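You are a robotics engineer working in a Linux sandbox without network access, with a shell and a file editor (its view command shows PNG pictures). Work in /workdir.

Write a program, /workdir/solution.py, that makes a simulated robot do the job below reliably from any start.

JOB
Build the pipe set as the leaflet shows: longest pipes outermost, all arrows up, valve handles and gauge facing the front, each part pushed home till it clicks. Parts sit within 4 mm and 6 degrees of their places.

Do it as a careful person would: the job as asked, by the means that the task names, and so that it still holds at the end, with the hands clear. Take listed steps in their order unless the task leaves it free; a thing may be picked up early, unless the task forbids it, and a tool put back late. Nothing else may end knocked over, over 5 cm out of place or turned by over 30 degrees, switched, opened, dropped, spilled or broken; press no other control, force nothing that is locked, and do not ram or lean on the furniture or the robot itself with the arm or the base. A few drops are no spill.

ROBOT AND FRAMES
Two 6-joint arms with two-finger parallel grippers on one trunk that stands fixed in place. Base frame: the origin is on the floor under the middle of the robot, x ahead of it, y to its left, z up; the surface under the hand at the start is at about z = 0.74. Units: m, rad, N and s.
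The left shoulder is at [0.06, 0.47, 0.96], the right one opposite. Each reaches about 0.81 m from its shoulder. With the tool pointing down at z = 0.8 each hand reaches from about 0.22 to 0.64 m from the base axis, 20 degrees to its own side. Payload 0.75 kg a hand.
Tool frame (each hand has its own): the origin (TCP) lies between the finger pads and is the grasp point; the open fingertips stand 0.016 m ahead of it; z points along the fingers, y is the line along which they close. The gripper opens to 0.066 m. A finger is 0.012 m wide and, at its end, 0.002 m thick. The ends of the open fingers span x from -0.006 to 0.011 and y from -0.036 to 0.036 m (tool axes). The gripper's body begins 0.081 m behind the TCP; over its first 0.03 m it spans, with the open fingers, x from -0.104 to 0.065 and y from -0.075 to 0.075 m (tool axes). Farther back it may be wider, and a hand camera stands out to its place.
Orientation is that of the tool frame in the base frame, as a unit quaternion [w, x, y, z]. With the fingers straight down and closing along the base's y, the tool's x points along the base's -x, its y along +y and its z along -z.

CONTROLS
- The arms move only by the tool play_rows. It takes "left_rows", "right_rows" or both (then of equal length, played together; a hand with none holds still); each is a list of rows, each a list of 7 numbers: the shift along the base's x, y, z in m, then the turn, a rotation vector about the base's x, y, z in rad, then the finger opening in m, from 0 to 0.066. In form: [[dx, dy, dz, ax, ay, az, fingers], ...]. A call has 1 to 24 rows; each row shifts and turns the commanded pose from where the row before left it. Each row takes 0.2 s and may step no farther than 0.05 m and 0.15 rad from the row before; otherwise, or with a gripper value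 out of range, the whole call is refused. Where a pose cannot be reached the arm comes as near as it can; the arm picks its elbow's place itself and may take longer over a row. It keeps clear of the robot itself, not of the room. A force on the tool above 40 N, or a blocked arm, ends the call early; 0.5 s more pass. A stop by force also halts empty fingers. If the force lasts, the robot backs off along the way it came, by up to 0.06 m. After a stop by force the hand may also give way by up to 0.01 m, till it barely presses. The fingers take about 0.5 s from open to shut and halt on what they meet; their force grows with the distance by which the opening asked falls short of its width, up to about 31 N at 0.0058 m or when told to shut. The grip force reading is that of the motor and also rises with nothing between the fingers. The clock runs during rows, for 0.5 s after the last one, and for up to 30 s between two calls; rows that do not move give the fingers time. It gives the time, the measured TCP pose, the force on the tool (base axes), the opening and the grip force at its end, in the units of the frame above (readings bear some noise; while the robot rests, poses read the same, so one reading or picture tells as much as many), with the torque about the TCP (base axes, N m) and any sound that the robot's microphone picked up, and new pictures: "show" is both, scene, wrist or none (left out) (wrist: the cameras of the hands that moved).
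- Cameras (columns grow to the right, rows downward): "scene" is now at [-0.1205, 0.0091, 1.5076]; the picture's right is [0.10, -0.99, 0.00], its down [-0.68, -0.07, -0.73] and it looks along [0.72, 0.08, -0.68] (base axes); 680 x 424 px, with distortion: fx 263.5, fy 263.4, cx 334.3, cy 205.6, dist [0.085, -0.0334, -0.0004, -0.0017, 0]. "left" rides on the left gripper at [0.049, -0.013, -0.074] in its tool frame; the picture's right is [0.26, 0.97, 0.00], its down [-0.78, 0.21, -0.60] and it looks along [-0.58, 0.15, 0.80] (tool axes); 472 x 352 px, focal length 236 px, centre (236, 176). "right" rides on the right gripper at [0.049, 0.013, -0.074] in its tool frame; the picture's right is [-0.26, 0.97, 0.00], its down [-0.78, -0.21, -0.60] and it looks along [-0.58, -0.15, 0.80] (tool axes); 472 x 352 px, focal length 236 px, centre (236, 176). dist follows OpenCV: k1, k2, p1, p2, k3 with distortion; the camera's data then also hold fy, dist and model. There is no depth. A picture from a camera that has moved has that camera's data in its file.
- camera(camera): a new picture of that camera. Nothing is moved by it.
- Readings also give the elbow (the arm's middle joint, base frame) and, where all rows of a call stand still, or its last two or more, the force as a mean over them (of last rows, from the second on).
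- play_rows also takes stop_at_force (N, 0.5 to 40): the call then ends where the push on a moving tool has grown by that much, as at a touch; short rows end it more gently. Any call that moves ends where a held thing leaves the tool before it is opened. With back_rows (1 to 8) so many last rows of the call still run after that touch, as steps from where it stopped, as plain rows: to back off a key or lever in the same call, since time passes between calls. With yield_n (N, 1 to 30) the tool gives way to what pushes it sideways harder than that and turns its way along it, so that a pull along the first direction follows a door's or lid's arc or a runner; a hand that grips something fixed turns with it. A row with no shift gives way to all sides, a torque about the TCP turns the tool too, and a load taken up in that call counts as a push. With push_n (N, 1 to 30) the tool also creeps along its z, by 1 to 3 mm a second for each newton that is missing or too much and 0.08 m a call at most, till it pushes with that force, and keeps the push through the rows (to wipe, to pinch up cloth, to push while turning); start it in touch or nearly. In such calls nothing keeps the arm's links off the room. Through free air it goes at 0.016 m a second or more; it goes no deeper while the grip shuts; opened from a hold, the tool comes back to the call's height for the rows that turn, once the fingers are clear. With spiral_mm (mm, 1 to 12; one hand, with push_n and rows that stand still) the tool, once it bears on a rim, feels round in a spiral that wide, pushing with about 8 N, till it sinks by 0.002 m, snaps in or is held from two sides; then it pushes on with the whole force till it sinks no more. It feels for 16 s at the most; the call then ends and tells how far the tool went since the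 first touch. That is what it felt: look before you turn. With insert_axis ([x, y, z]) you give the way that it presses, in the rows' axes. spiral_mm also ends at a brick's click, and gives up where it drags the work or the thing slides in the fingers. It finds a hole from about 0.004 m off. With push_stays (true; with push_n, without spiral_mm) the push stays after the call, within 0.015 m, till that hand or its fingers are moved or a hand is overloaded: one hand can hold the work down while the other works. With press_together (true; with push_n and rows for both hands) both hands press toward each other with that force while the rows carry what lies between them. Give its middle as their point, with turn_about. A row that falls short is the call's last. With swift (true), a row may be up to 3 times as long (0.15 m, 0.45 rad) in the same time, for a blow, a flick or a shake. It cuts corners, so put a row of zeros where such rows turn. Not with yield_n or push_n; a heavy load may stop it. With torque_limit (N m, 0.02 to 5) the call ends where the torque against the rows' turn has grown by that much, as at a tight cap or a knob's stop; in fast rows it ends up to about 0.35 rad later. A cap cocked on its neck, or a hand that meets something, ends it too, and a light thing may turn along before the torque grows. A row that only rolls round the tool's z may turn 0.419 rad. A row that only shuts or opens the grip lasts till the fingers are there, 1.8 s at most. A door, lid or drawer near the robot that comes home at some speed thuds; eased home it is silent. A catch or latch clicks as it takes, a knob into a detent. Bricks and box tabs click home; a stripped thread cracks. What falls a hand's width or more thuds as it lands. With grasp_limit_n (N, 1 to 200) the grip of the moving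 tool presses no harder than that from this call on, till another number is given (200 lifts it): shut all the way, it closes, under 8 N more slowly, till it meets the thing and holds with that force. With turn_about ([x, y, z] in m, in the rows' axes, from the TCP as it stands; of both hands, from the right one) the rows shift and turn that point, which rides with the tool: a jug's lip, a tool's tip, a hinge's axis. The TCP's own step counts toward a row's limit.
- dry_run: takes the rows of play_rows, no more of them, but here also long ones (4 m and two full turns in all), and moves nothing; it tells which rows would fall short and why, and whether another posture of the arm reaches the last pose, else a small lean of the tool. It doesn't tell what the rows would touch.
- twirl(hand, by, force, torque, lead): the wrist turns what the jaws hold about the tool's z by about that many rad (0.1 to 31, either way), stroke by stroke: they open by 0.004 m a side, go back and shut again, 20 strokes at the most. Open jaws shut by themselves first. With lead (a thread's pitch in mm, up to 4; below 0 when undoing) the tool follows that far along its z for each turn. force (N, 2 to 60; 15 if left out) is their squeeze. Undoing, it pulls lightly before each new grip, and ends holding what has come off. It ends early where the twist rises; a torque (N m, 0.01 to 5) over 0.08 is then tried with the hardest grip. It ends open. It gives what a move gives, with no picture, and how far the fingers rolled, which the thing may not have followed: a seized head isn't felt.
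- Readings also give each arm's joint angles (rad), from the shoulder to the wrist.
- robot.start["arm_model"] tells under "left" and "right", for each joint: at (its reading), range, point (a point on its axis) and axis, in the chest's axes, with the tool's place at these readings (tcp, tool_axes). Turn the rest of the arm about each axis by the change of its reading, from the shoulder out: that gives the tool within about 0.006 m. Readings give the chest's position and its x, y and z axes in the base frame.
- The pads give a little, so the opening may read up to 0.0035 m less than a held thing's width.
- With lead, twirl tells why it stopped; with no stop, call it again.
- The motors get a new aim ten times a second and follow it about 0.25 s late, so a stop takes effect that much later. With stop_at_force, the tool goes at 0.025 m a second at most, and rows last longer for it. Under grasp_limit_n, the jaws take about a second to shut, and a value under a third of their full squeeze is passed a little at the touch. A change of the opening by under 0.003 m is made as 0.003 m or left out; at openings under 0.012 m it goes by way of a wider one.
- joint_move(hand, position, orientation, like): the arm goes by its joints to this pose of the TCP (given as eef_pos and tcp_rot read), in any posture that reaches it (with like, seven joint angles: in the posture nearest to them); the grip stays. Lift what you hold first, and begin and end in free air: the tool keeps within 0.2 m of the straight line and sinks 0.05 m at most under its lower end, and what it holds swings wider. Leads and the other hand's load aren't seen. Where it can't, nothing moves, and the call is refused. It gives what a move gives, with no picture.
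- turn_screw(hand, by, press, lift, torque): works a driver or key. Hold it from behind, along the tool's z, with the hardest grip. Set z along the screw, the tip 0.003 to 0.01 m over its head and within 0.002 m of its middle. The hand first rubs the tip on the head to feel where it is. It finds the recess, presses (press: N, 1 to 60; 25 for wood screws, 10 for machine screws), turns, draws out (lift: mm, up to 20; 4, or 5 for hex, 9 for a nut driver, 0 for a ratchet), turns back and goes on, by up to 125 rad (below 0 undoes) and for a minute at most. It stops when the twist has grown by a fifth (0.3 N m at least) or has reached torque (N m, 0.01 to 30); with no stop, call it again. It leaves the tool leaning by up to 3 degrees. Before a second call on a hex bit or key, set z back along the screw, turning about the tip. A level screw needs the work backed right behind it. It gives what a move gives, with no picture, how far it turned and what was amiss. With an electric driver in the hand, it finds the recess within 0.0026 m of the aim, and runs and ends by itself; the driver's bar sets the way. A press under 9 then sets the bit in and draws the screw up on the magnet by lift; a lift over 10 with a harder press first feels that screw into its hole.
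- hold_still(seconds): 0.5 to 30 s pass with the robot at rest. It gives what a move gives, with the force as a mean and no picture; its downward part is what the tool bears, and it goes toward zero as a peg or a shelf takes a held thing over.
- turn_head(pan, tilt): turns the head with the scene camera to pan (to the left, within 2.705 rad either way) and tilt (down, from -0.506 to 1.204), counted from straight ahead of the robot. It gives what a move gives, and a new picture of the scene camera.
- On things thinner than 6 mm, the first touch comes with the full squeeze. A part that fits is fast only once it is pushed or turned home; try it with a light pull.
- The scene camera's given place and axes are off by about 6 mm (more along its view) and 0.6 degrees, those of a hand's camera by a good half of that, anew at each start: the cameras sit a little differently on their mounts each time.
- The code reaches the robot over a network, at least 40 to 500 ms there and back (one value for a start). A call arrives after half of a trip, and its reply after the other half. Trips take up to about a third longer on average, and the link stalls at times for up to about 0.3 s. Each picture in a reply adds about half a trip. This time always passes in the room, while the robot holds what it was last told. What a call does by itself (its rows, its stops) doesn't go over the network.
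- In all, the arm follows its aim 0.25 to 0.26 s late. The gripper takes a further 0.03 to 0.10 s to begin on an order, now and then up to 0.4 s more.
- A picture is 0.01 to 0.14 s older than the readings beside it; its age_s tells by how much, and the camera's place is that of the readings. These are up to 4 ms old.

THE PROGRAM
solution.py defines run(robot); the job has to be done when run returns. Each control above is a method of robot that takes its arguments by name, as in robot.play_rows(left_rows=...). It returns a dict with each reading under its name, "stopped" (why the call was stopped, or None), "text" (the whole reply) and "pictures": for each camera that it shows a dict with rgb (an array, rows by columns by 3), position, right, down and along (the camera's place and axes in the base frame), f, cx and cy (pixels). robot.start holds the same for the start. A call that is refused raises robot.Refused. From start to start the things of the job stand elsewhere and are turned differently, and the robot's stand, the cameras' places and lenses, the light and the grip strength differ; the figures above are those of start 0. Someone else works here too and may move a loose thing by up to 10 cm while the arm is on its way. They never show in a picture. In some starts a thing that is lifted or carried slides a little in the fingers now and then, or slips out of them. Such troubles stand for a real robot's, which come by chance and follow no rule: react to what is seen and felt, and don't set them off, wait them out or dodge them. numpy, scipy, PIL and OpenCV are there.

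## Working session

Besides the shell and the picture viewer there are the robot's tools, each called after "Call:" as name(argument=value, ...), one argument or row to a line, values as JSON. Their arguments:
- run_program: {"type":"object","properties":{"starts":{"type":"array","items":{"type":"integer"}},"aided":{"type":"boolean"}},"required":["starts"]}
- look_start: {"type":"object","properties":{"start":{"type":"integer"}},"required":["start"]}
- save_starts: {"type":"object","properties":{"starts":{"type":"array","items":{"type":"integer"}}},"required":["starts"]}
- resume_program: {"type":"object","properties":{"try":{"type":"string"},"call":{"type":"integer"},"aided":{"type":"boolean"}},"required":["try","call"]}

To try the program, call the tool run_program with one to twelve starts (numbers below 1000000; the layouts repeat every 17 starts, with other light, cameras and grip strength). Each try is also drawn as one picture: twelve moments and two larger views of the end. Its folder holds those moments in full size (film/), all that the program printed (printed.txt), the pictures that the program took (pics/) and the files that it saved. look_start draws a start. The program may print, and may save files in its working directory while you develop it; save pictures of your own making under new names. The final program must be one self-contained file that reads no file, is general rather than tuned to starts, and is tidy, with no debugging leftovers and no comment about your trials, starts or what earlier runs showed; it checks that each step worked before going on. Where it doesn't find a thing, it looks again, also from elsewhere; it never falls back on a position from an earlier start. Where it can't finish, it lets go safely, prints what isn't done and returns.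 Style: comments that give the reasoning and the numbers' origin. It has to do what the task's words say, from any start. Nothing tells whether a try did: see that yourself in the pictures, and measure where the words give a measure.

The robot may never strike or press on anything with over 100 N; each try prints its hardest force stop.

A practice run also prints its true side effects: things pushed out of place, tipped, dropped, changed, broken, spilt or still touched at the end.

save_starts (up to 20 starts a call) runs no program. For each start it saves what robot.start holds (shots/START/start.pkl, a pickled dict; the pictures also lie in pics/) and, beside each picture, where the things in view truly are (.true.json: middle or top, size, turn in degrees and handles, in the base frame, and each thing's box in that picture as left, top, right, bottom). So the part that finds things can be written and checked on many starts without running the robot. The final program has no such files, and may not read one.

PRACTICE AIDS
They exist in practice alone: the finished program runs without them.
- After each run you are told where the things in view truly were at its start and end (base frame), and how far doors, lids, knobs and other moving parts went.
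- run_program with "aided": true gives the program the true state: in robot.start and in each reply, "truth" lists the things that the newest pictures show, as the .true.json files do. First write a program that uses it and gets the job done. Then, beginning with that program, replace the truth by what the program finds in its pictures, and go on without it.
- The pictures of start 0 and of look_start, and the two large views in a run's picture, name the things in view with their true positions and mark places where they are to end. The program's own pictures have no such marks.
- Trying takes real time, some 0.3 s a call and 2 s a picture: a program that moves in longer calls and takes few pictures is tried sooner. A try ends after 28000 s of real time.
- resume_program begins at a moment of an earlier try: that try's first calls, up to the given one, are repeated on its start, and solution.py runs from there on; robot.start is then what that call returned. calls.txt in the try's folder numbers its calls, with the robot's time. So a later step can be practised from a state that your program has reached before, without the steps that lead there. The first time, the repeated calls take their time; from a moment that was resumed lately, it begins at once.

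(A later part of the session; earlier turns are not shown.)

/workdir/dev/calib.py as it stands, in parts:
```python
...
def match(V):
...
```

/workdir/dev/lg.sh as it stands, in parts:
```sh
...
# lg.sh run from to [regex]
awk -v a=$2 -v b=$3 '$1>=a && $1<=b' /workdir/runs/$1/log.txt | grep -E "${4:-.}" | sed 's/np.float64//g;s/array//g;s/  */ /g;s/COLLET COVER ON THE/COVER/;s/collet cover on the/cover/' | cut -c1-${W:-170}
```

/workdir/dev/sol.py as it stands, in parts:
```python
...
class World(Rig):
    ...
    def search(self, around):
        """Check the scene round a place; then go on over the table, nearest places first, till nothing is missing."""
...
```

```bash
cd /workdir && ls runs/018_start3 | head -30; ls runs/018_start3/*.txt; for s in 3 8 14; do echo == $s; grep -n -B8 -A3 "missed it" runs/018_start$s/printed.txt | cut -c1-200 | head -40; done
```

```text
calls.txt
ck104.pkl
ck118.pkl
ck133.pkl
ck146.pkl
ck163.pkl
ck168.pkl
ck180.pkl
ck187.pkl
ck200.pkl
ck215.pkl
ck222.pkl
ck235.pkl
ck25.pkl
ck255.pkl
ck268.pkl
ck282.pkl
ck294.pkl
ck309.pkl
ck323.pkl
ck330.pkl
ck345.pkl
ck366.pkl
ck37.pkl
ck379.pkl
ck381.pkl
ck44.pkl
ck59.pkl
ck75.pkl
ck90.pkl
runs/018_start3/calls.txt
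runs/018_start3/log.txt
runs/018_start3/printed.txt
== 3
295- 373  871s       support red service valve [272. 416.] 0.64
296- 373  871s       way round red service valve -114.76 FLIPPED
297- 373  871s     inspect 2 [-0.2  0.3 -1. ] [ 14.2 171.4 -51. ]
298- 373  871s RED SERVICE VALVE  pick right 5.19 pitch 45 at [ 4.8  1.3 13.1] q [ 1.1  0.6  2.1 -1.5  0.7  2.5]
299- 376  880s       support red service valve [124. 150.] 0.77
300- 376  880s     grasp [0.8 0.5 0.3] [3.8 0.1 0.1]
301- 378  884s       at [-0.2  0.2 -0.2  0.2  0.3 -0.2] [-3.  -3.7  4.7]
302- 379  885s       width 37.7 29.6 29.4
303: 379  885s TROUBLE the fingers missed it
304- 379  885s GAVE UP red service valve Can't pickle <class '<run_path>.Part'>: import of module '<run_path>' failed Traceback (most recent call last):
305-  File "solution.py", line 2271, in build
306-    fitter.install(part)
== 8
17-  50  162s       support red service valve [284. 434.] 0.64
18-  50  162s       way round red service valve -918.44 FLIPPED
19-  50  162s     inspect 2 [-0.3  0.1 -0.8] [ -18.9 -173.9   41.6]
20-  50  162s RED SERVICE VALVE ASIDE pick right 2.28 pitch -15 at [ 6.5  1.7 59.8] q [0.6 0.8 1.4 0.2 1.1 0.6]
21-  52  168s       support red service valve [141. 203.] 0.66
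22-  52  168s     grasp [ 0.3 -0.1 -0.6] [ 0.  -1.6 -0.2]
23-  54  172s       at [-0.5  0.2  0.8  0.2  0.3  0.1] [0.9 1.4 4. ]
24-  55  174s       width 37.2 29.6 31.1
25:  55  174s TROUBLE the fingers missed it
26-END calls 55 sim 174 cpu 48 real 328 MB 211
27-Traceback (most recent call last):
28-  File "<frozen runpy>", line 203, in _run_module_as_main
== 14
288- 332  846s       support blue service valve [289. 420.] 0.67
289- 332  846s       way round blue service valve 1203.1 
290- 332  846s     inspect 2 [-0.3  0.5 -1.4] [-1.6  0.2  0.2]
291- 332  846s BLUE SERVICE VALVE  pick right 6.66 pitch -3 at [ 6.5  1.7 16.2] q [-0.3  0.3  2.3  0.6  0.6 -0.2]
292- 335  854s       support blue service valve [167. 208.] 0.76
293- 335  854s     grasp [ 0.9 -0.8 -0.3] [ 0.8 -0.4 -0.2]
294- 337  858s       at [ 0.1 -0.3  0.7  0.   0.3  0.2] [ 0.6 -1.4  3.1]
295- 338  860s       width 37.8 29.6 33.0
296: 338  860s TROUBLE the fingers missed it
297- 338  860s GAVE UP blue service valve Can't pickle <class '<run_path>.Part'>: import of module '<run_path>' failed Traceback (most recent call last):
298-  File "solution.py", line 2271, in build
299-    fitter.install(part)
```

```bash
cd /workdir && cat dev/rp.py dev/pv.py dev/t16.py
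```

```text
"""rp.py run ck calls [cols scale]: replay offline from a checkpoint; overlays of the last fit at those calls."""
from ds import *
import hook,os
class Done(BaseException): pass
class Replay:
    class Refused(Exception): pass
    def __init__(s,L,n,last): s.L={x[0]:x for x in L};s.start=L[0][3];s.n=n;s.last=last
    def __getattr__(s,name):
        def g(**k):
            s.n+=1
            if s.n>s.last or s.n not in s.L: raise Done
            x=s.L[s.n]
            if x[1]!=name or set(x[2])!=set(k): print('DIVERGED at',s.n,name,list(k),x[1],list(x[2]));raise Done
            return x[3]
        return g
def at(run,ck,last=10**6):
    d='/workdir/runs/'+run;R=Replay(hook.readlog(d),ck,last);w=Fitter(R);hook.restore(w,vars(sol),f'{d}/ck{ck}.pkl')
    return w,R
def views_at(w,R,n):
    r=R.L[n][3];w.note(r);return [View(r['pictures'][a.side],a,w.other(a)) for a in w.arms if a.side in r['pictures']]
def ov(v,scene,wanted,scale=1.4):
    P,u,n,a,b,o=outline(v,wanted,scene,3);im=cv2.resize(v.rgb,None,fx=scale,fy=scale,interpolation=cv2.INTER_CUBIC)
    if len(P):
        off,su=edges_near(v,u,n,a,b,4);sh=su*np.exp(-.5*(off/.7)**2);sh=sh.sum(1)/(sh.sum(1)+.06)
        for x,s,c in zip((u+.5)*scale-.5,sh,a!=b): cv2.circle(im,tuple(np.round(x).astype(int)),1,((0,255,0) if s>.5 else (255,0,255)) if c else (255,255,0),-1)
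    return im[::-1,::-1]
if __name__=='__main__':
    calls=[int(x) for x in sys.argv[3].split(',')];w,R=at(sys.argv[1],int(sys.argv[2]),max(calls));ims={}
    np.set_printoptions(precision=1);fit0=sol.fit
    def fit1(views,free,scene,*a,**k):
        r=fit0(views,free,scene,*a,**k)
        if R.n in calls: ims[R.n]=[ov(v,scene,list(r),float(sys.argv[5]) if len(sys.argv)>5 else 1.4) for v in views[-3:]]
        return r
    sol.fit=fit1
    if os.environ.get('V'): sol.LOG=lambda *a:print(R.n,*[round(x,2) if isinstance(x,float) else x for x in a])
    try: sol.build(w)
    except (Done,Trouble): pass
    finally: sheet(sum(ims.values(),[]),'/workdir/v/a.png',int(sys.argv[4]) if len(sys.argv)>4 else 2)
"""pv.py run call[l|r],...: pictures from a log"""
import sys;sys.path.insert(0,'/workdir/dev')
import hook;from sheet import sheet
L={x[0]:x for x in hook.readlog('/workdir/runs/'+sys.argv[1])};ims=[];lab=[]
for a in sys.argv[2].split(','):
    n=int(a.rstrip('lr'))
    for c,p in L[n][3]['pictures'].items():
        if a[-1].isdigit() or a[-1]==c[0]: ims.append(p['rgb'][::-1,::-1]);lab.append(f'{n} {c}')
sheet(ims,'/workdir/v/a.png',int(sys.argv[3]) if len(sys.argv)>3 else 3,float(sys.argv[4]) if len(sys.argv)>4 else 1,lab)
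from t15 import *
def loadf(k):
    L=pickle.load(open(f'/workdir/runs/{RUNS[k]}/log.pkl','rb'))
    w=Fitter(Fake(L[0][2]));P,w.table.local,w.strange,E=pickle.load(open(f'/workdir/dev/cache/found{k}.pkl','rb'))
    P=P[:3]+[P[i] for i in (3,4,5,6,9,10,11,12,13,14,15,16,7,8,17,18)]
    for s,p in zip(w.things,P): s.attach(w.table,p)
    return w
def fake(w,full):
    def install(p,aside=False):
        t=time.process_time();s=''
        nb=not aside and w.in_the_way(p)
        if nb: install(nb,True)
        try:
          for _ in range(8):
            m=w.next_move(p,aside,0);arm=m.arm;T=m.place@m.grip;op=m.opening
            q=joints_for(arm.side,T);sp=w.space(arm,[p],[]);g=apply(m.grip,[.003,0,.004])*1000
            s+=f" | {m.cost:.1f} {arm.side[0]} {m.kind} th{np.degrees(np.arctan2(-T[2,0],-T[2,2])):.0f} lw{leeway(q):.2f} rm{sp.room(q[None],op)[0]*1000:.0f}"+(f" h{g[2]:.0f}" if m.kind in('pick','take over') else '')
            for a in w.arms: a.held=None
            if m.kind in('pick','take over'):
                arm.reading=q-arm.errors[:6];p.attach(arm,m.place);arm.held=p;arm.release=op;arm.width=m.width-.002
            else:
                p.attach(w.table,m.place)
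                if m.kind=='seat' or aside: break
        except Trouble as e: s+=' FAIL '+str(e)
        for a in w.arms: a.held=None
        if not aside: p.parent=p.base;p.local=p.seat
        if full or aside or s.count('|')>4 or 'FAIL' in s or 'take' in s or 'rm-' in s or time.process_time()-t>15: print(f'  {"ASIDE "*aside}{p.name[-26:]:26s} {time.process_time()-t:.1f}s',s,flush=True)
    w.install=install;w.slide_board=lambda g:w.board.attach(w.table,g)
if __name__=='__main__':
  G=None;sol.LOG=lambda *a:print(*[round(x,2) if isinstance(x,float) else x for x in a]);np.set_printoptions(precision=1)
  for k in map(int,sys.argv[1:]):
    w=loadf(k);print('start',k,flush=True);fake(w,len(sys.argv)==2)
    if G:
        for p,g in zip(w.parts,G): p.__dict__['grips']=g
    else:
        t=time.process_time();G=[p.grips for p in w.parts];print([g.T.shape[:2] for g in G],time.process_time()-t)
    t=time.process_time();w.make_room();print('  room',round(time.process_time()-t))
    for p in w.parts: w.install(p)
    print('  cpu',round(time.process_time()-t))
```

```bash
cd /workdir && for s in 3 8 14; do echo == $s; tail -5 runs/018_start$s/calls.txt | cut -c1-200; done; python3 dev/pv.py 018_start8 47,50,52 3 1; cp v/a.png v/c.png; python3 dev/pv.py 018_start3 373,376 3 1; ls runs/018_start8 runs/018_start8/film
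```

```text
== 3
378 883.7 s play_rows
379 884.9 s play_rows
380 886.0 s play_rows
381 888.0 s play_rows
382 892.7 s play_rows
== 8
51 166.6 s play_rows
52 167.5 s play_rows
53 169.3 s play_rows
54 171.5 s play_rows
55 173.5 s play_rows
== 14
337 858.2 s play_rows
338 860.0 s play_rows
339 861.4 s play_rows
340 863.5 s play_rows
341 867.1 s play_rows
runs/018_start8:
calls.txt
ck25.pkl
ck43.pkl
ck55.pkl
film
film.png
first.pkl
log.bin
pics
printed.txt
solution.py

runs/018_start8/film:
00_0s.png
01_14s.png
02_28s.png
03_39s.png
04_52s.png
05_91s.png
06_97s.png
07_109s.png
08_122s.png
09_144s.png
10_161s.png
11_174s.png
```

View /workdir/v/c.png

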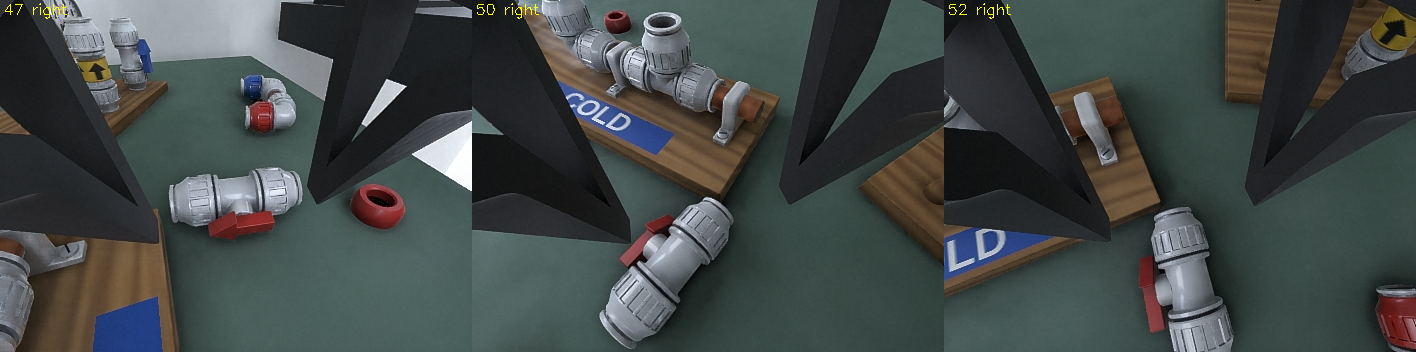

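View /workdir/runs/018_start8/film/11_174s.png

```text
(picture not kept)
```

```bash
cd /workdir/runs && cat 018_*/printed.txt | grep -o "heard .*" | sort | uniq -c; grep -E "^ *[0-9]+ +[0-9]+s ([A-Z]{3}| +(down 0|push|end|check))" 018_start0/printed.txt | sed 's/np.float64//g;s/array//g;s/  */ /g;s/COLLET COVER ON THE/COVER/' | grep -v pick | cut -c1-110 | head -120
```

```text
     52 heard snap
 38 132s RED TAPED COPPER PIPE seat left 0.56 pitch 14 at [ 1.2 -0.4 59.1] q [-0.7 0.9 0.9 -0. 1.1 0.2]
 47 158s down 0 [ 0. 0.6 1.2 0.2 0.1 -0. ] [ 3.7 -2.9 4.6]
 48 160s push 12 [-0.3 0.7 0.1 -0. 0.1 -0.1] [-4.8 5.1 16.9]
 48 160s end ['snap']
 52 166s check [ 0.5 1.1 0.1 0.7 -0.1 0. ] 0.6
 65 205s BLUE TAPED COPPER PIPE seat left 2.03 pitch 33 at [-0. -1.2 47.7] q [-0.8 0.9 1. -0.2 0.7 0.3]
 74 232s down 0 [ 1.1 0.9 1.7 0.2 -0.3 -0.1] [-5.6 6.8 2.6]
 75 234s push 12 [ 0.9 1.6 0.3 0.3 -0.3 0.1] [ 1.1 -1.5 17.5]
 75 234s end ['snap']
 79 240s check [-0.3 0.2 1.8 0.1 0.2 0. ] 0.55
 95 294s LONG COPPER PIPE seat left 0.45 pitch 13 at [ 1.1 0.4 70.3] q [-0.6 0.7 1.2 0.1 1. -0.3]
 103 319s down 0 [-0.6 0.8 2.9 0.3 -0. 0.1] [-1.6 2.3 4.3]
 104 320s push 12 [-0.3 1.2 1.4 0.2 0.1 0. ] [-6.6 6.1 16.1]
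 104 320s end ['snap']
 108 326s check [-0.3 0.7 0.2 0.5 0. 0. ] 0.71
 121 366s LONG PLASTIC PIPE seat left 2.34 pitch 46 at [ 1.3 -0.1 72. ] q [-0.9 1.1 0.6 0. 0.6 -0. ]
 134 402s down 0 [-0.4 0.3 0.6 0.2 0.2 0.1] [-0.8 3.2 5.9]
 135 404s push 12 [-1. 0.2 0.7 0.2 0.1 -0. ] [ 6.8 -10.1 10.7]
 136 406s push 17 [-1. 0.8 -0.5 -0.2 -0.2 0.3] [-11.7 15.7 22.4]
 136 406s end ['snap']
 140 412s check [ 0.3 0.2 2.1 0.2 -0.1 -0. ] 0.61
 154 460s COVER RED TAPED COPPER PIPE seat left 0.81 pitch 47 at [ 0.9 -5.7 12.7] q [-0.9 0.8 1.4 1.1 0.7 -1.6
 164 487s down 0 [ 0.1 0.1 0.9 0.1 0.1 -0.2] [ 0.4 -2.1 4.3]
 165 489s push 12 [-0.4 0.1 -1.2 -0.2 -0.1 0.4] [-3.3 3.9 15.5]
 166 490s push 17 [-0.6 -0.3 -1. -0.5 -0.7 0.6] [ 7. -7.2 11.9]
 167 492s push 21 [-0.8 -0.6 -1.9 -0.6 -0.9 0.7] [ 8.9 -7.2 15.2]
 167 492s end ['snap']
 171 498s check [-0.1 -0.2 -0.4 1. 0.6 0. ] 0.77
 186 547s COVER BLUE TAPED COPPER PIPE seat left 1.03 pitch 32 at [-0.6 -3.5 14. ] q [-0.9 1. 0.8 0.3 0.9 -0.7
 195 575s down 0 [0.5 1.4 2.9 0.3 0. 0.1] [0.5 0.8 5. ]
 196 576s push 12 [-0.7 0.7 -0.7 -0. -0. 0.3] [ 4.1 -3. 7.5]
 197 578s push 17 [-0.9 0.4 -1.5 -0.3 -0.2 0.3] [ 5.1 -4.9 13.5]
 198 579s push 21 [-1.1 0.5 -2.4 -0.4 -0.1 0.2] [ 3.5 -3.1 16.6]
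 198 579s end ['snap']
 202 586s check [-0.5 0.5 -1.5 1.1 1.8 -0. ] 0.73
 216 626s COVER LONG COPPER PIPE seat left 0.66 pitch 49 at [ 1.6 -4.6 12.1] q [-0.8 0.7 1.6 1.2 0.8 -1.9]
 224 649s down 0 [ 0.2 -0.2 2. 0.1 0.1 -0. ] [ 1.9 -1.7 3.6]
 225 650s push 12 [-0.5 -0.6 -0.8 -0.3 0. -0. ] [ 1. -0.4 14.5]
 226 652s push 17 [-0.3 -0.6 -1.5 -0.4 -0.2 0.3] [-0.3 4.1 19.4]
 226 652s end ['snap']
 230 658s check [ 0.2 -0.5 -0. 0.8 1. 0. ] 0.75
 245 707s COVER LONG PLASTIC PIPE seat right 0.81 pitch 45 at [ 4.6 -1. 13.1] q [ 0.5 0.8 1.4 1. 0.9 -1.7]
 254 737s down 0 [ 0. 0.9 1.8 -0.1 0.3 -0.4] [2.1 0.2 5.1]
 255 738s push 12 [ 0.4 0.5 -2.3 0.3 -0.3 -0. ] [-1.9 -1.2 15.2]
 255 738s end ['snap']
 259 745s check [ 0.2 0.1 -1.6 -0.1 1.1 0. ] 0.71
 273 788s RED SERVICE VALVE seat right 1.86 pitch 47 at [-0.4 -1.8 58.2] q [ 0.9 0.9 0.8 -0.2 0.7 0.3]
 284 819s down 0 [-0.6 1.2 0.6 0.4 0.2 0.2] [6.1 9.2 5.1]
 285 821s push 12 [-1.3 -0. 0.1 -0.1 0.5 -0. ] [-5.6 -7.3 13.4]
 286 822s push 17 [-0.1 0. -4.5 -0. -0. 0. ] [-5.2 -7.7 17.9]
 286 822s end ['snap']
 290 829s check [-0.2 -0.2 -0.7 -0.4 -0.2 -1. ] 0.59
 305 876s BLUE SERVICE VALVE seat right 0.32 pitch 30 at [-2. -0.7 57.1] q [ 0.8 0.8 1. 0.1 0.9 -0.2]
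 314 904s down 0 [-0.6 0.6 1.8 -0.1 0.1 -0.3] [0.7 2.1 3.8]
 315 905s push 12 [ 0. 0.3 0.4 -0. 0. -0.2] [ 9.2 9.8 10.7]
 316 907s push 17 [ 0.1 0.1 0.6 0. 0.2 -0.3] [ 3.4 5. 13.8]
 317 908s push 21 [-0.5 0.7 -0.6 0. 0.2 -0.3] [-4.2 -2.5 23.9]
 317 908s end ['snap']
 321 916s check [ 0.2 0.6 0.1 0.3 -0.6 -1.3] 0.62
 334 957s CHECK VALVE take over left 4.37 pitch -20 at [ 0. -0. 64.] q [-1.1 0.3 1.3 -0.2 1.2 -2.4]
 345 984s CHECK VALVE seat left 0.41 pitch 15 at [ 0.7 -0.5 64.8] q [-0.6 0.6 1.1 0. 1.2 -0.1]
 354 1013s down 0 [ 0.5 0.4 4.1 -0.1 0. 0.2] [ 8.2 -6.4 0.8]
 355 1015s push 12 [-0.3 -0.9 0.5 -0.1 0.1 -0. ] [ 7.4 -5.8 11.6]
 356 1016s push 17 [-0.8 -0.5 -0.4 -0.2 0.1 0. ] [-6.8 4.6 20.2]
 356 1016s end ['snap']
 360 1023s check [ 0.2 -0.7 -1. -0.1 -0.1 -0. ] 0.57
 374 1065s GAUGE seat right 0.54 pitch 15 at [ 0.1 -2. 70.1] q [ 0.6 0.8 0.8 0.2 1.4 -0.9]
 382 1089s down 0 [-0.1 0. 3.5 0.1 -0. 0.1] [15.8 11.6 4.9]
 383 1091s push 12 [ 0.8 -0.3 1. 0. -0.2 0.1] [3.7 3.6 9.9]
 384 1092s push 17 [ 1. -1. -0.4 -0.1 -0.4 0.2] [-2. 0. 14.3]
 384 1092s end ['snap']
 388 1100s check [ 0.3 0.2 -1.3 1.6 -0.7 2.2] 0.53
 405 1152s RED TAPED PLASTIC PIPE seat left 1.79 pitch 34 at [ 1. -0.9 48.6] q [-0.8 0.6 1.2 0.4 0.9 -0.7]
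 413 1176s down 0 [ 0.6 1.5 2.7 0.2 -0.2 0.2] [ 8.7 -11.7 1.3]
 414 1178s push 12 [ 0.1 1.2 2.7 0.1 -0.2 0.1] [ 5.1 -5.4 11.3]
 415 1179s push 17 [ 0.1 1.4 1.8 0.1 -0.4 0.4] [-1.2 3.3 22.4]
 415 1179s end ['snap']
 419 1186s check [-0.5 1.7 1.8 1.1 0.3 0. ] 0.48
 434 1232s BLUE TAPED PLASTIC PIPE seat left 1.69 pitch 45 at [ 0.3 -0.6 59.5] q [-0.9 0.7 1. 0.6 0.8 -0.8]
 443 1261s down 0 [ 0.2 -0.1 3.3 0. -0.3 0.1] [ 0.9 -0.9 3.4]
 444 1262s push 12 [-0.6 1.2 2.1 0.1 -0.5 0.1] [ 1.5 -2.4 17.5]
 444 1262s end ['snap']
 448 1269s check [ 0.4 -0.5 0.6 -0.4 -0.4 -0. ] 0.59
 463 1315s BLANKING PLUG seat left 1.14 pitch -77 at [-8. -2. 46.3] q [-0.2 0.5 1.7 -1.7 1. -1. ]
 472 1345s down 0 [ 0.5 -0.2 2.3 -0.1 -0.4 -0.1] [1.5 0.4 4.4]
 473 1346s push 12 [ 0.2 -0.6 1.9 0.2 -0.5 -0.3] [-1.8 0.3 16.9]
 474 1348s push 17 [-0. -0.7 1.9 0.3 -0.4 -0.4] [-0.8 0.7 22.8]
 475 1350s push 21 [-0.4 -0.7 0.7 0.1 -0.2 -0.4] [-0.6 -0.2 26.7]
 475 1350s end ['snap']
 479 1356s check [ 0.3 -0.5 0.6 -1.3 -0.5 0. ] 0.54
 494 1401s TEST LINK take over left 4.95 pitch -32 at [-27.9 -0. 42.9] q [-1.2 0.3 2.3 2.4 0.9 -1. ]
 506 1429s TEST LINK seat left 0.23 pitch 46 at [-27.2 -0.7 41.3] q [-0.5 0.7 0.9 -0.7 1.2 1.2]
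 522 1483s down 0 [ 0.4 1. 1.6 0.2 -0.3 0.2] [ 2.4 -0.5 4.2]
 523 1484s push 12 [ 0.9 -0.4 0.6 0.3 -0. -0.3] [-5.5 3.2 15.4]
 524 1486s push 17 [-0.1 -0.2 -0.4 0.3 0.3 -0.2] [-1.6 0.6 23.6]
 524 1486s end ['snap']
 528 1492s check [ 0.1 -1.5 -1. -0.1 0.2 -0.8] 0.59
```

```bash
cd /workdir/runs && awk '$1>=187 && $1<=203' 018_start3/printed.txt | sed 's/np.float64//g;s/array//g;s/  */ /g' | cut -c1-170 | head -30;  awk '$1>=98 && $1<=109' 018_start13/printed.txt | sed 's/np.float64//g;s/array//g;s/  */ /g' | cut -c1-170 | head -30
```

```text
 192 479s support collet cover on the red taped copper pipe [172. 235.] 0.7
 192 479s inspect 2 [0.1 0.5 0.6] [-8.4 0.4 -0.6]
 192 479s COLLET COVER ON THE RED TAPED COPPER PIPE pick right 3.38 pitch 41 at [-1.8 -4.6 12.9] q [ 0.7 0.5 2.3 2. 0.5 -2.7]
 194 486s support collet cover on the red taped copper pipe [56. 92.] 0.54
 194 486s grasp [ 0.2 -0.3 -2. ] [ 0.5 -1. 0. ]
 199 493s at [-1.1 0.1 -2. -0.1 0.3 -0.3] [ -8.7 -14.8 20.1]
 200 494s TROUBLE stopped in row 1 (right hand): the force on the tool passed its limit at 40 N (the readings are from after the stop); the commanded pose is now the meas
 99 330s at [-0.4 0.3 -0.3 -0.1 -0.1 0.1] [ 0.7 -2.2 3.3]
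 100 332s width 13.5 15.0 32.7
 102 334s in hand [ 0.2 0.7 -0.1] [ 0.7 3.3 -0.8] [59. 31. 54. 52. 54. 52. 52.] [103. 135.]
 102 334s RED TAPED COPPER PIPE take over right 4.98 pitch -73 at [ 0. 0. 49.] q [0.8 0.5 1.9 1.8 1. 1.1]
 105 343s in hand [ 0.5 -0.1 -0.5] [-0. 0.5 0. ] [74. 18. 69. 50. 12. 65. 60.] [125. 158.]
 108 351s support red taped copper pipe [ 38. 163.] 0.22
 108 351s TROUBLE the red taped copper pipe is not where it was
 108 351s GAVE UP red taped copper pipe Can't pickle <class '<run_path>.Part'>: import of module '<run_path>' failed Traceback (most recent call last):
```

```bash
cd /workdir/runs && head -20 018_start8/printed.txt | sed 's/np.float64//g;s/array//g;s/  */ /g' | cut -c1-220; echo; grep -hE "^ *[0-9]+ +[0-9]+s (  board|BOARD|    slid|    search|      found)" 018_start{3,13,14,1,4,5}/printed.txt | sed 's/np.float64//g;s/array//g;s/  */ /g' | cut -c1-220; echo; grep -h "      at " 018_*/printed.txt | sed 's/.*\] \[//;s/\]//' | awk '{print $3}' | sort -n | tr '\n' ' '
```

```text
 25 58s way round red service valve 62.5 
 25 58s way round blue service valve 1047.79 
 25 58s way round gauge [21. 6.] 
 25 58s way round check valve [29.3 6.6] 
 25 58s way round blue taped copper pipe [10.1 3.8] 
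 25 58s way round red taped plastic pipe [11.5 5. ] 
 25 58s board ['collet cover on the long copper pipe'] 0.63 [3.4 3.7 3.7 3.8] [-8. 8.4 0. -0. 0. 3.8] 0.63 []
 25 58s BOARD slide left 0.74
 29 101s support board [592. 749.] 0.78
 29 101s grasp [-0.2 0.3 0. ] [-0. 0. -0.1]
 31 106s at [ 0.5 -0.5 0.4 -0.1 0.1 0. ] [-11.9 9.2 3. ]
 32 107s width 29.4 29.6 31.8
 33 109s slid [-0.4 2.2 0.2 0.3 0.6 0.4] [ 9.3 -5.7 -5.7]
 43 130s search 0 3 []
 43 130s found []
 43 130s board ['collet cover on the long copper pipe'] 0.63 [3.5 3.6 3.6 3.6] [-17. -19. -0. 0. -0. -0.2] 0.6 ['red service valve']
 50 162s support red service valve [284. 434.] 0.64
 50 162s way round red service valve -918.44 FLIPPED
 50 162s inspect 2 [-0.3 0.1 -0.8] [ -18.9 -173.9 41.6]
 50 162s RED SERVICE VALVE ASIDE pick right 2.28 pitch -15 at [ 6.5 1.7 59.8] q [0.6 0.8 1.4 0.2 1.1 0.6]

 25 51s board [] 0.83 [1.4 1.4 1.4 1.4] [-130.5 -88.6 0. -0. 0. -0. ] 0.67 []
 25 51s BOARD slide right 0.8
 35 102s slid [-0.4 -0.1 -0.6 0. 0.2 0.5] [ 7.3 8. -7.5]
 45 123s search 0 3 [('blue taped copper pipe', ([19., 36.]))]
 45 123s found []
 50 136s search 1 5 [('blue taped copper pipe', None), ('collet cover on the red taped copper pipe', ([17., 31.])), ('red taped plastic pipe', ([21., 41.])), ('blanking plug', ([15., 27.]))]
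 50 136s found []
 55 154s search 2 7 [('blue taped copper pipe', None), ('long plastic pipe', ([19., 40.])), ('collet cover on the red taped copper pipe', None), ('red taped plastic pipe', None), ('blanking plug', None)]
 55 154s found [('blue taped copper pipe', ([444.4, 186.3, 786.4]))]
 61 177s search 3 9 [('long copper pipe', ([11., 33.])), ('long plastic pipe', None), ('collet cover on the red taped copper pipe', None), ('red taped plastic pipe', None), ('blanking plug', None)]
 61 177s found [('blanking plug', ([285.9, 7.7, 748.7]))]
 66 197s search 4 11 [('long copper pipe', None), ('long plastic pipe', None), ('collet cover on the red taped copper pipe', None), ('red taped plastic pipe', None)]
 66 197s found []
 72 221s search 5 13 [('long copper pipe', None), ('long plastic pipe', None), ('collet cover on the red taped copper pipe', None), ('red taped plastic pipe', None)]
 72 221s found [('collet cover on the red taped copper pipe', ([310. , 304.6, 748.3]))]
 77 240s search 6 15 [('long copper pipe', None), ('long plastic pipe', None), ('red taped plastic pipe', None)]
 77 240s found []
 83 259s search 7 17 [('long copper pipe', None), ('long plastic pipe', None), ('red taped plastic pipe', None)]
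 83 259s found [('red taped plastic pipe', ([494.8, 247.3, 787.9]))]
 88 278s search 8 19 [('long copper pipe', None), ('long plastic pipe', None)]
 88 278s found [('long copper pipe', ([469.5, 345.1, 805.9])), ('long plastic pipe', ([482.5, 295.7, 805.8]))]

-7.4 -6.4 -6. -5.9 -5.5 -4.7 -4.5 -4.2 -3.3 2. 2.1 2.2 2.4 2.4 2.4 2.6 2.6 2.6 2.8 2.8 2.8 2.9 2.9 3. 3. 3. 3. 3.1 3.1 3.1 3.1 3.2 3.3 3.3 3.3 3.4 3.5 3.5 3.7 3.7 3.7 3.7 3.8 3.8 3.9 3.9 3.9 4. 4. 4. 4.1 4.1 4.2 4.3 4.3 4.4 4.4 4.4 4.6 4.6 4.6 4.7 4.7 5.1 5.1 5.3 5.9 6.2 20.1 
```

View /workdir/runs/018_start8/film/05_91s.png

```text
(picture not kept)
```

```bash
cd /workdir/runs && python3 - <<'E'
import re,glob,numpy as np
P=[];S={}
for f in glob.glob('018_*/printed.txt'):
    name=''
    for l in open(f):
        m=re.match(r' *\d+ +\d+s ([A-Z]{3}[A-Z ]+)',l)
        if m: name=m.group(1).strip()[:12]
        if ' measure ' in l:
            x=re.findall(r'\), (?:np.float64\()?([\d.]+)\)',l); S.setdefault(name,[]).append([float(v) for v in x])
        m=re.search(r'support (.*) \[ *(\d+)\. +(\d+)\.\]',l)
        if m: P.append((int(m.group(2))/max(int(m.group(3)),1),int(m.group(3)),m.group(1)[:18],f[4:11],l[:4]))
for k,v in S.items():
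    v=np.array(v);print(k,len(v),v.min(0),np.median(v,0))
P.sort();print(len(P));[print(round(p[0],2),*p[1:]) for p in P[:14]];print(sorted(p[1] for p in P)[:20])
E
awk '$1>=506 && $1<=522' 018_start0/printed.txt | sed 's/np.float64//g;s/array//g;s/  */ /g' | grep -E "miss|measure|watch" | cut -c1-200
```

```text
RED TAPED CO 13 [0.61 0.71] [0.65 0.78]
BLUE TAPED C 18 [0.53 0.59] [0.585 0.745]
LONG COPPER  19 [0.61 0.64] [0.68 0.79]
LONG PLASTIC 15 [0.49 0.6 ] [0.63 0.73]
COLLET COVER 48 [0.51 0.6  0.  ] [0.58 0.7  0.72]
RED SERVICE  8 [0.43 0.43 0.49] [0.56  0.645 0.68 ]
BLUE SERVICE 6 [0.48 0.61 0.72] [0.495 0.64  0.73 ]
CHECK VALVE 2 [0.54 0.67 0.7 ] [0.55  0.67  0.725]
GAUGE 2 [0.4  0.67 0.76] [0.41  0.685 0.765]
RED TAPED PL 2 [0.53 0.66 0.74] [0.535 0.67  0.745]
BLUE TAPED P 2 [0.61 0.59 0.71] [0.63  0.635 0.715]
BLANKING PLU 2 [0.64 0.64 0.77] [0.655 0.64  0.785]
TEST LINK 5 [0.51 0.39 0.27] [0.54 0.41 0.28]
280
0.01 237 collet cover on th start1/  182
0.23 163 red taped copper p start13  108
0.41 259 check valve start5/  360
0.45 254 long plastic pipe start5/  121
0.47 301 long plastic pipe start14  144
0.52 215 blue taped copper  start4/   59
0.53 472 check valve start0/  326
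0.53 448 blue service valve start0/  297
0.54 492 check valve start5/  358
0.56 289 test link start0/  488
0.56 140 test link start0/  499
0.57 358 gauge start0/  367
0.58 168 blanking plug start0/  454
0.59 417 board start0/  519
[86, 89, 89, 90, 91, 91, 92, 92, 92, 93, 93, 93, 94, 94, 94, 96, 97, 97, 98, 99]
 509 1452s watch 0.9
 511 1458s measure (([-0.5, -0.6, -0.5, 0.3, -0.8, 0.7]), (0.51)) (([-0. , 0.4, 0.5, 0.1, -0.1, 0. ]), (0.41)) (([-0.8, 0.7, 0.4, 0.1, 0.1, -0.3]), (0.31))
 511 1458s miss [-3.1 5.7 40. 1.1 0.4 1.1]
 513 1463s measure (([ 0.1, -0.2, -0. , 0.3, 0.1, 0. ]), (0.55)) (([-0. , 0.3, 0.4, 0. , -0.1, 0. ]), (0.44)) (([-0.1, 0.2, 0.1, -0. , 0.1, -0.1]), (0.31))
 513 1463s miss [-0.3 3.6 28.6 0.2 0.3 0.8]
 515 1467s measure (([ 0. , -0.1, 0. , 0.1, 0. , 0.1]), (0.54)) (([-0. , 0.2, 0.2, 0. , -0.1, 0. ]), (0.44)) (([-0.4, -0.1, -0.2, 0. , 0.1, 0. ]), (0.28))
 515 1467s miss [-0.1 2.6 29.2 0.3 0.1 0.5]
 517 1472s measure (([ 0. , -0. , 0.1, 0.1, 0. , -0. ]), (0.55)) (([-0. , 0.1, 0. , 0. , -0. , 0. ]), (0.4)) (([-0.5, 0.6, -0. , 0.1, 0.1, -0.3]), (0.27))
 517 1472s miss [-0.2 1.9 31.2 0.2 -0. 0.5]
 519 1476s measure (([ 0.1, 0. , -0.1, -0.1, 0.1, -0.1]), (0.52)) (([-0.1, 0.1, -0. , 0.1, -0. , 0. ]), (0.39)) (([-0.7, -0.3, 0.1, 0. , 0. , -0. ]), (0.27))
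 519 1476s miss [-0.6 2.3 33.4 0.1 -0. 0.6]
```

```bash
cd /workdir/dev && ls ../runs/018_start0/ck*.pkl | tail -40 | tr '\n' ' '; python3 rp.py 018_start0 506 513 2 1.7
```

```text
../runs/018_start0/ck108.pkl ../runs/018_start0/ck121.pkl ../runs/018_start0/ck140.pkl ../runs/018_start0/ck154.pkl ../runs/018_start0/ck171.pkl ../runs/018_start0/ck186.pkl ../runs/018_start0/ck202.pkl ../runs/018_start0/ck216.pkl ../runs/018_start0/ck230.pkl ../runs/018_start0/ck245.pkl ../runs/018_start0/ck25.pkl ../runs/018_start0/ck259.pkl ../runs/018_start0/ck273.pkl ../runs/018_start0/ck290.pkl ../runs/018_start0/ck305.pkl ../runs/018_start0/ck321.pkl ../runs/018_start0/ck334.pkl ../runs/018_start0/ck345.pkl ../runs/018_start0/ck360.pkl ../runs/018_start0/ck374.pkl ../runs/018_start0/ck38.pkl ../runs/018_start0/ck388.pkl ../runs/018_start0/ck405.pkl ../runs/018_start0/ck419.pkl ../runs/018_start0/ck434.pkl ../runs/018_start0/ck448.pkl ../runs/018_start0/ck463.pkl ../runs/018_start0/ck479.pkl ../runs/018_start0/ck494.pkl ../runs/018_start0/ck506.pkl ../runs/018_start0/ck52.pkl ../runs/018_start0/ck65.pkl ../runs/018_start0/ck79.pkl ../runs/018_start0/ck95.pkl 
```

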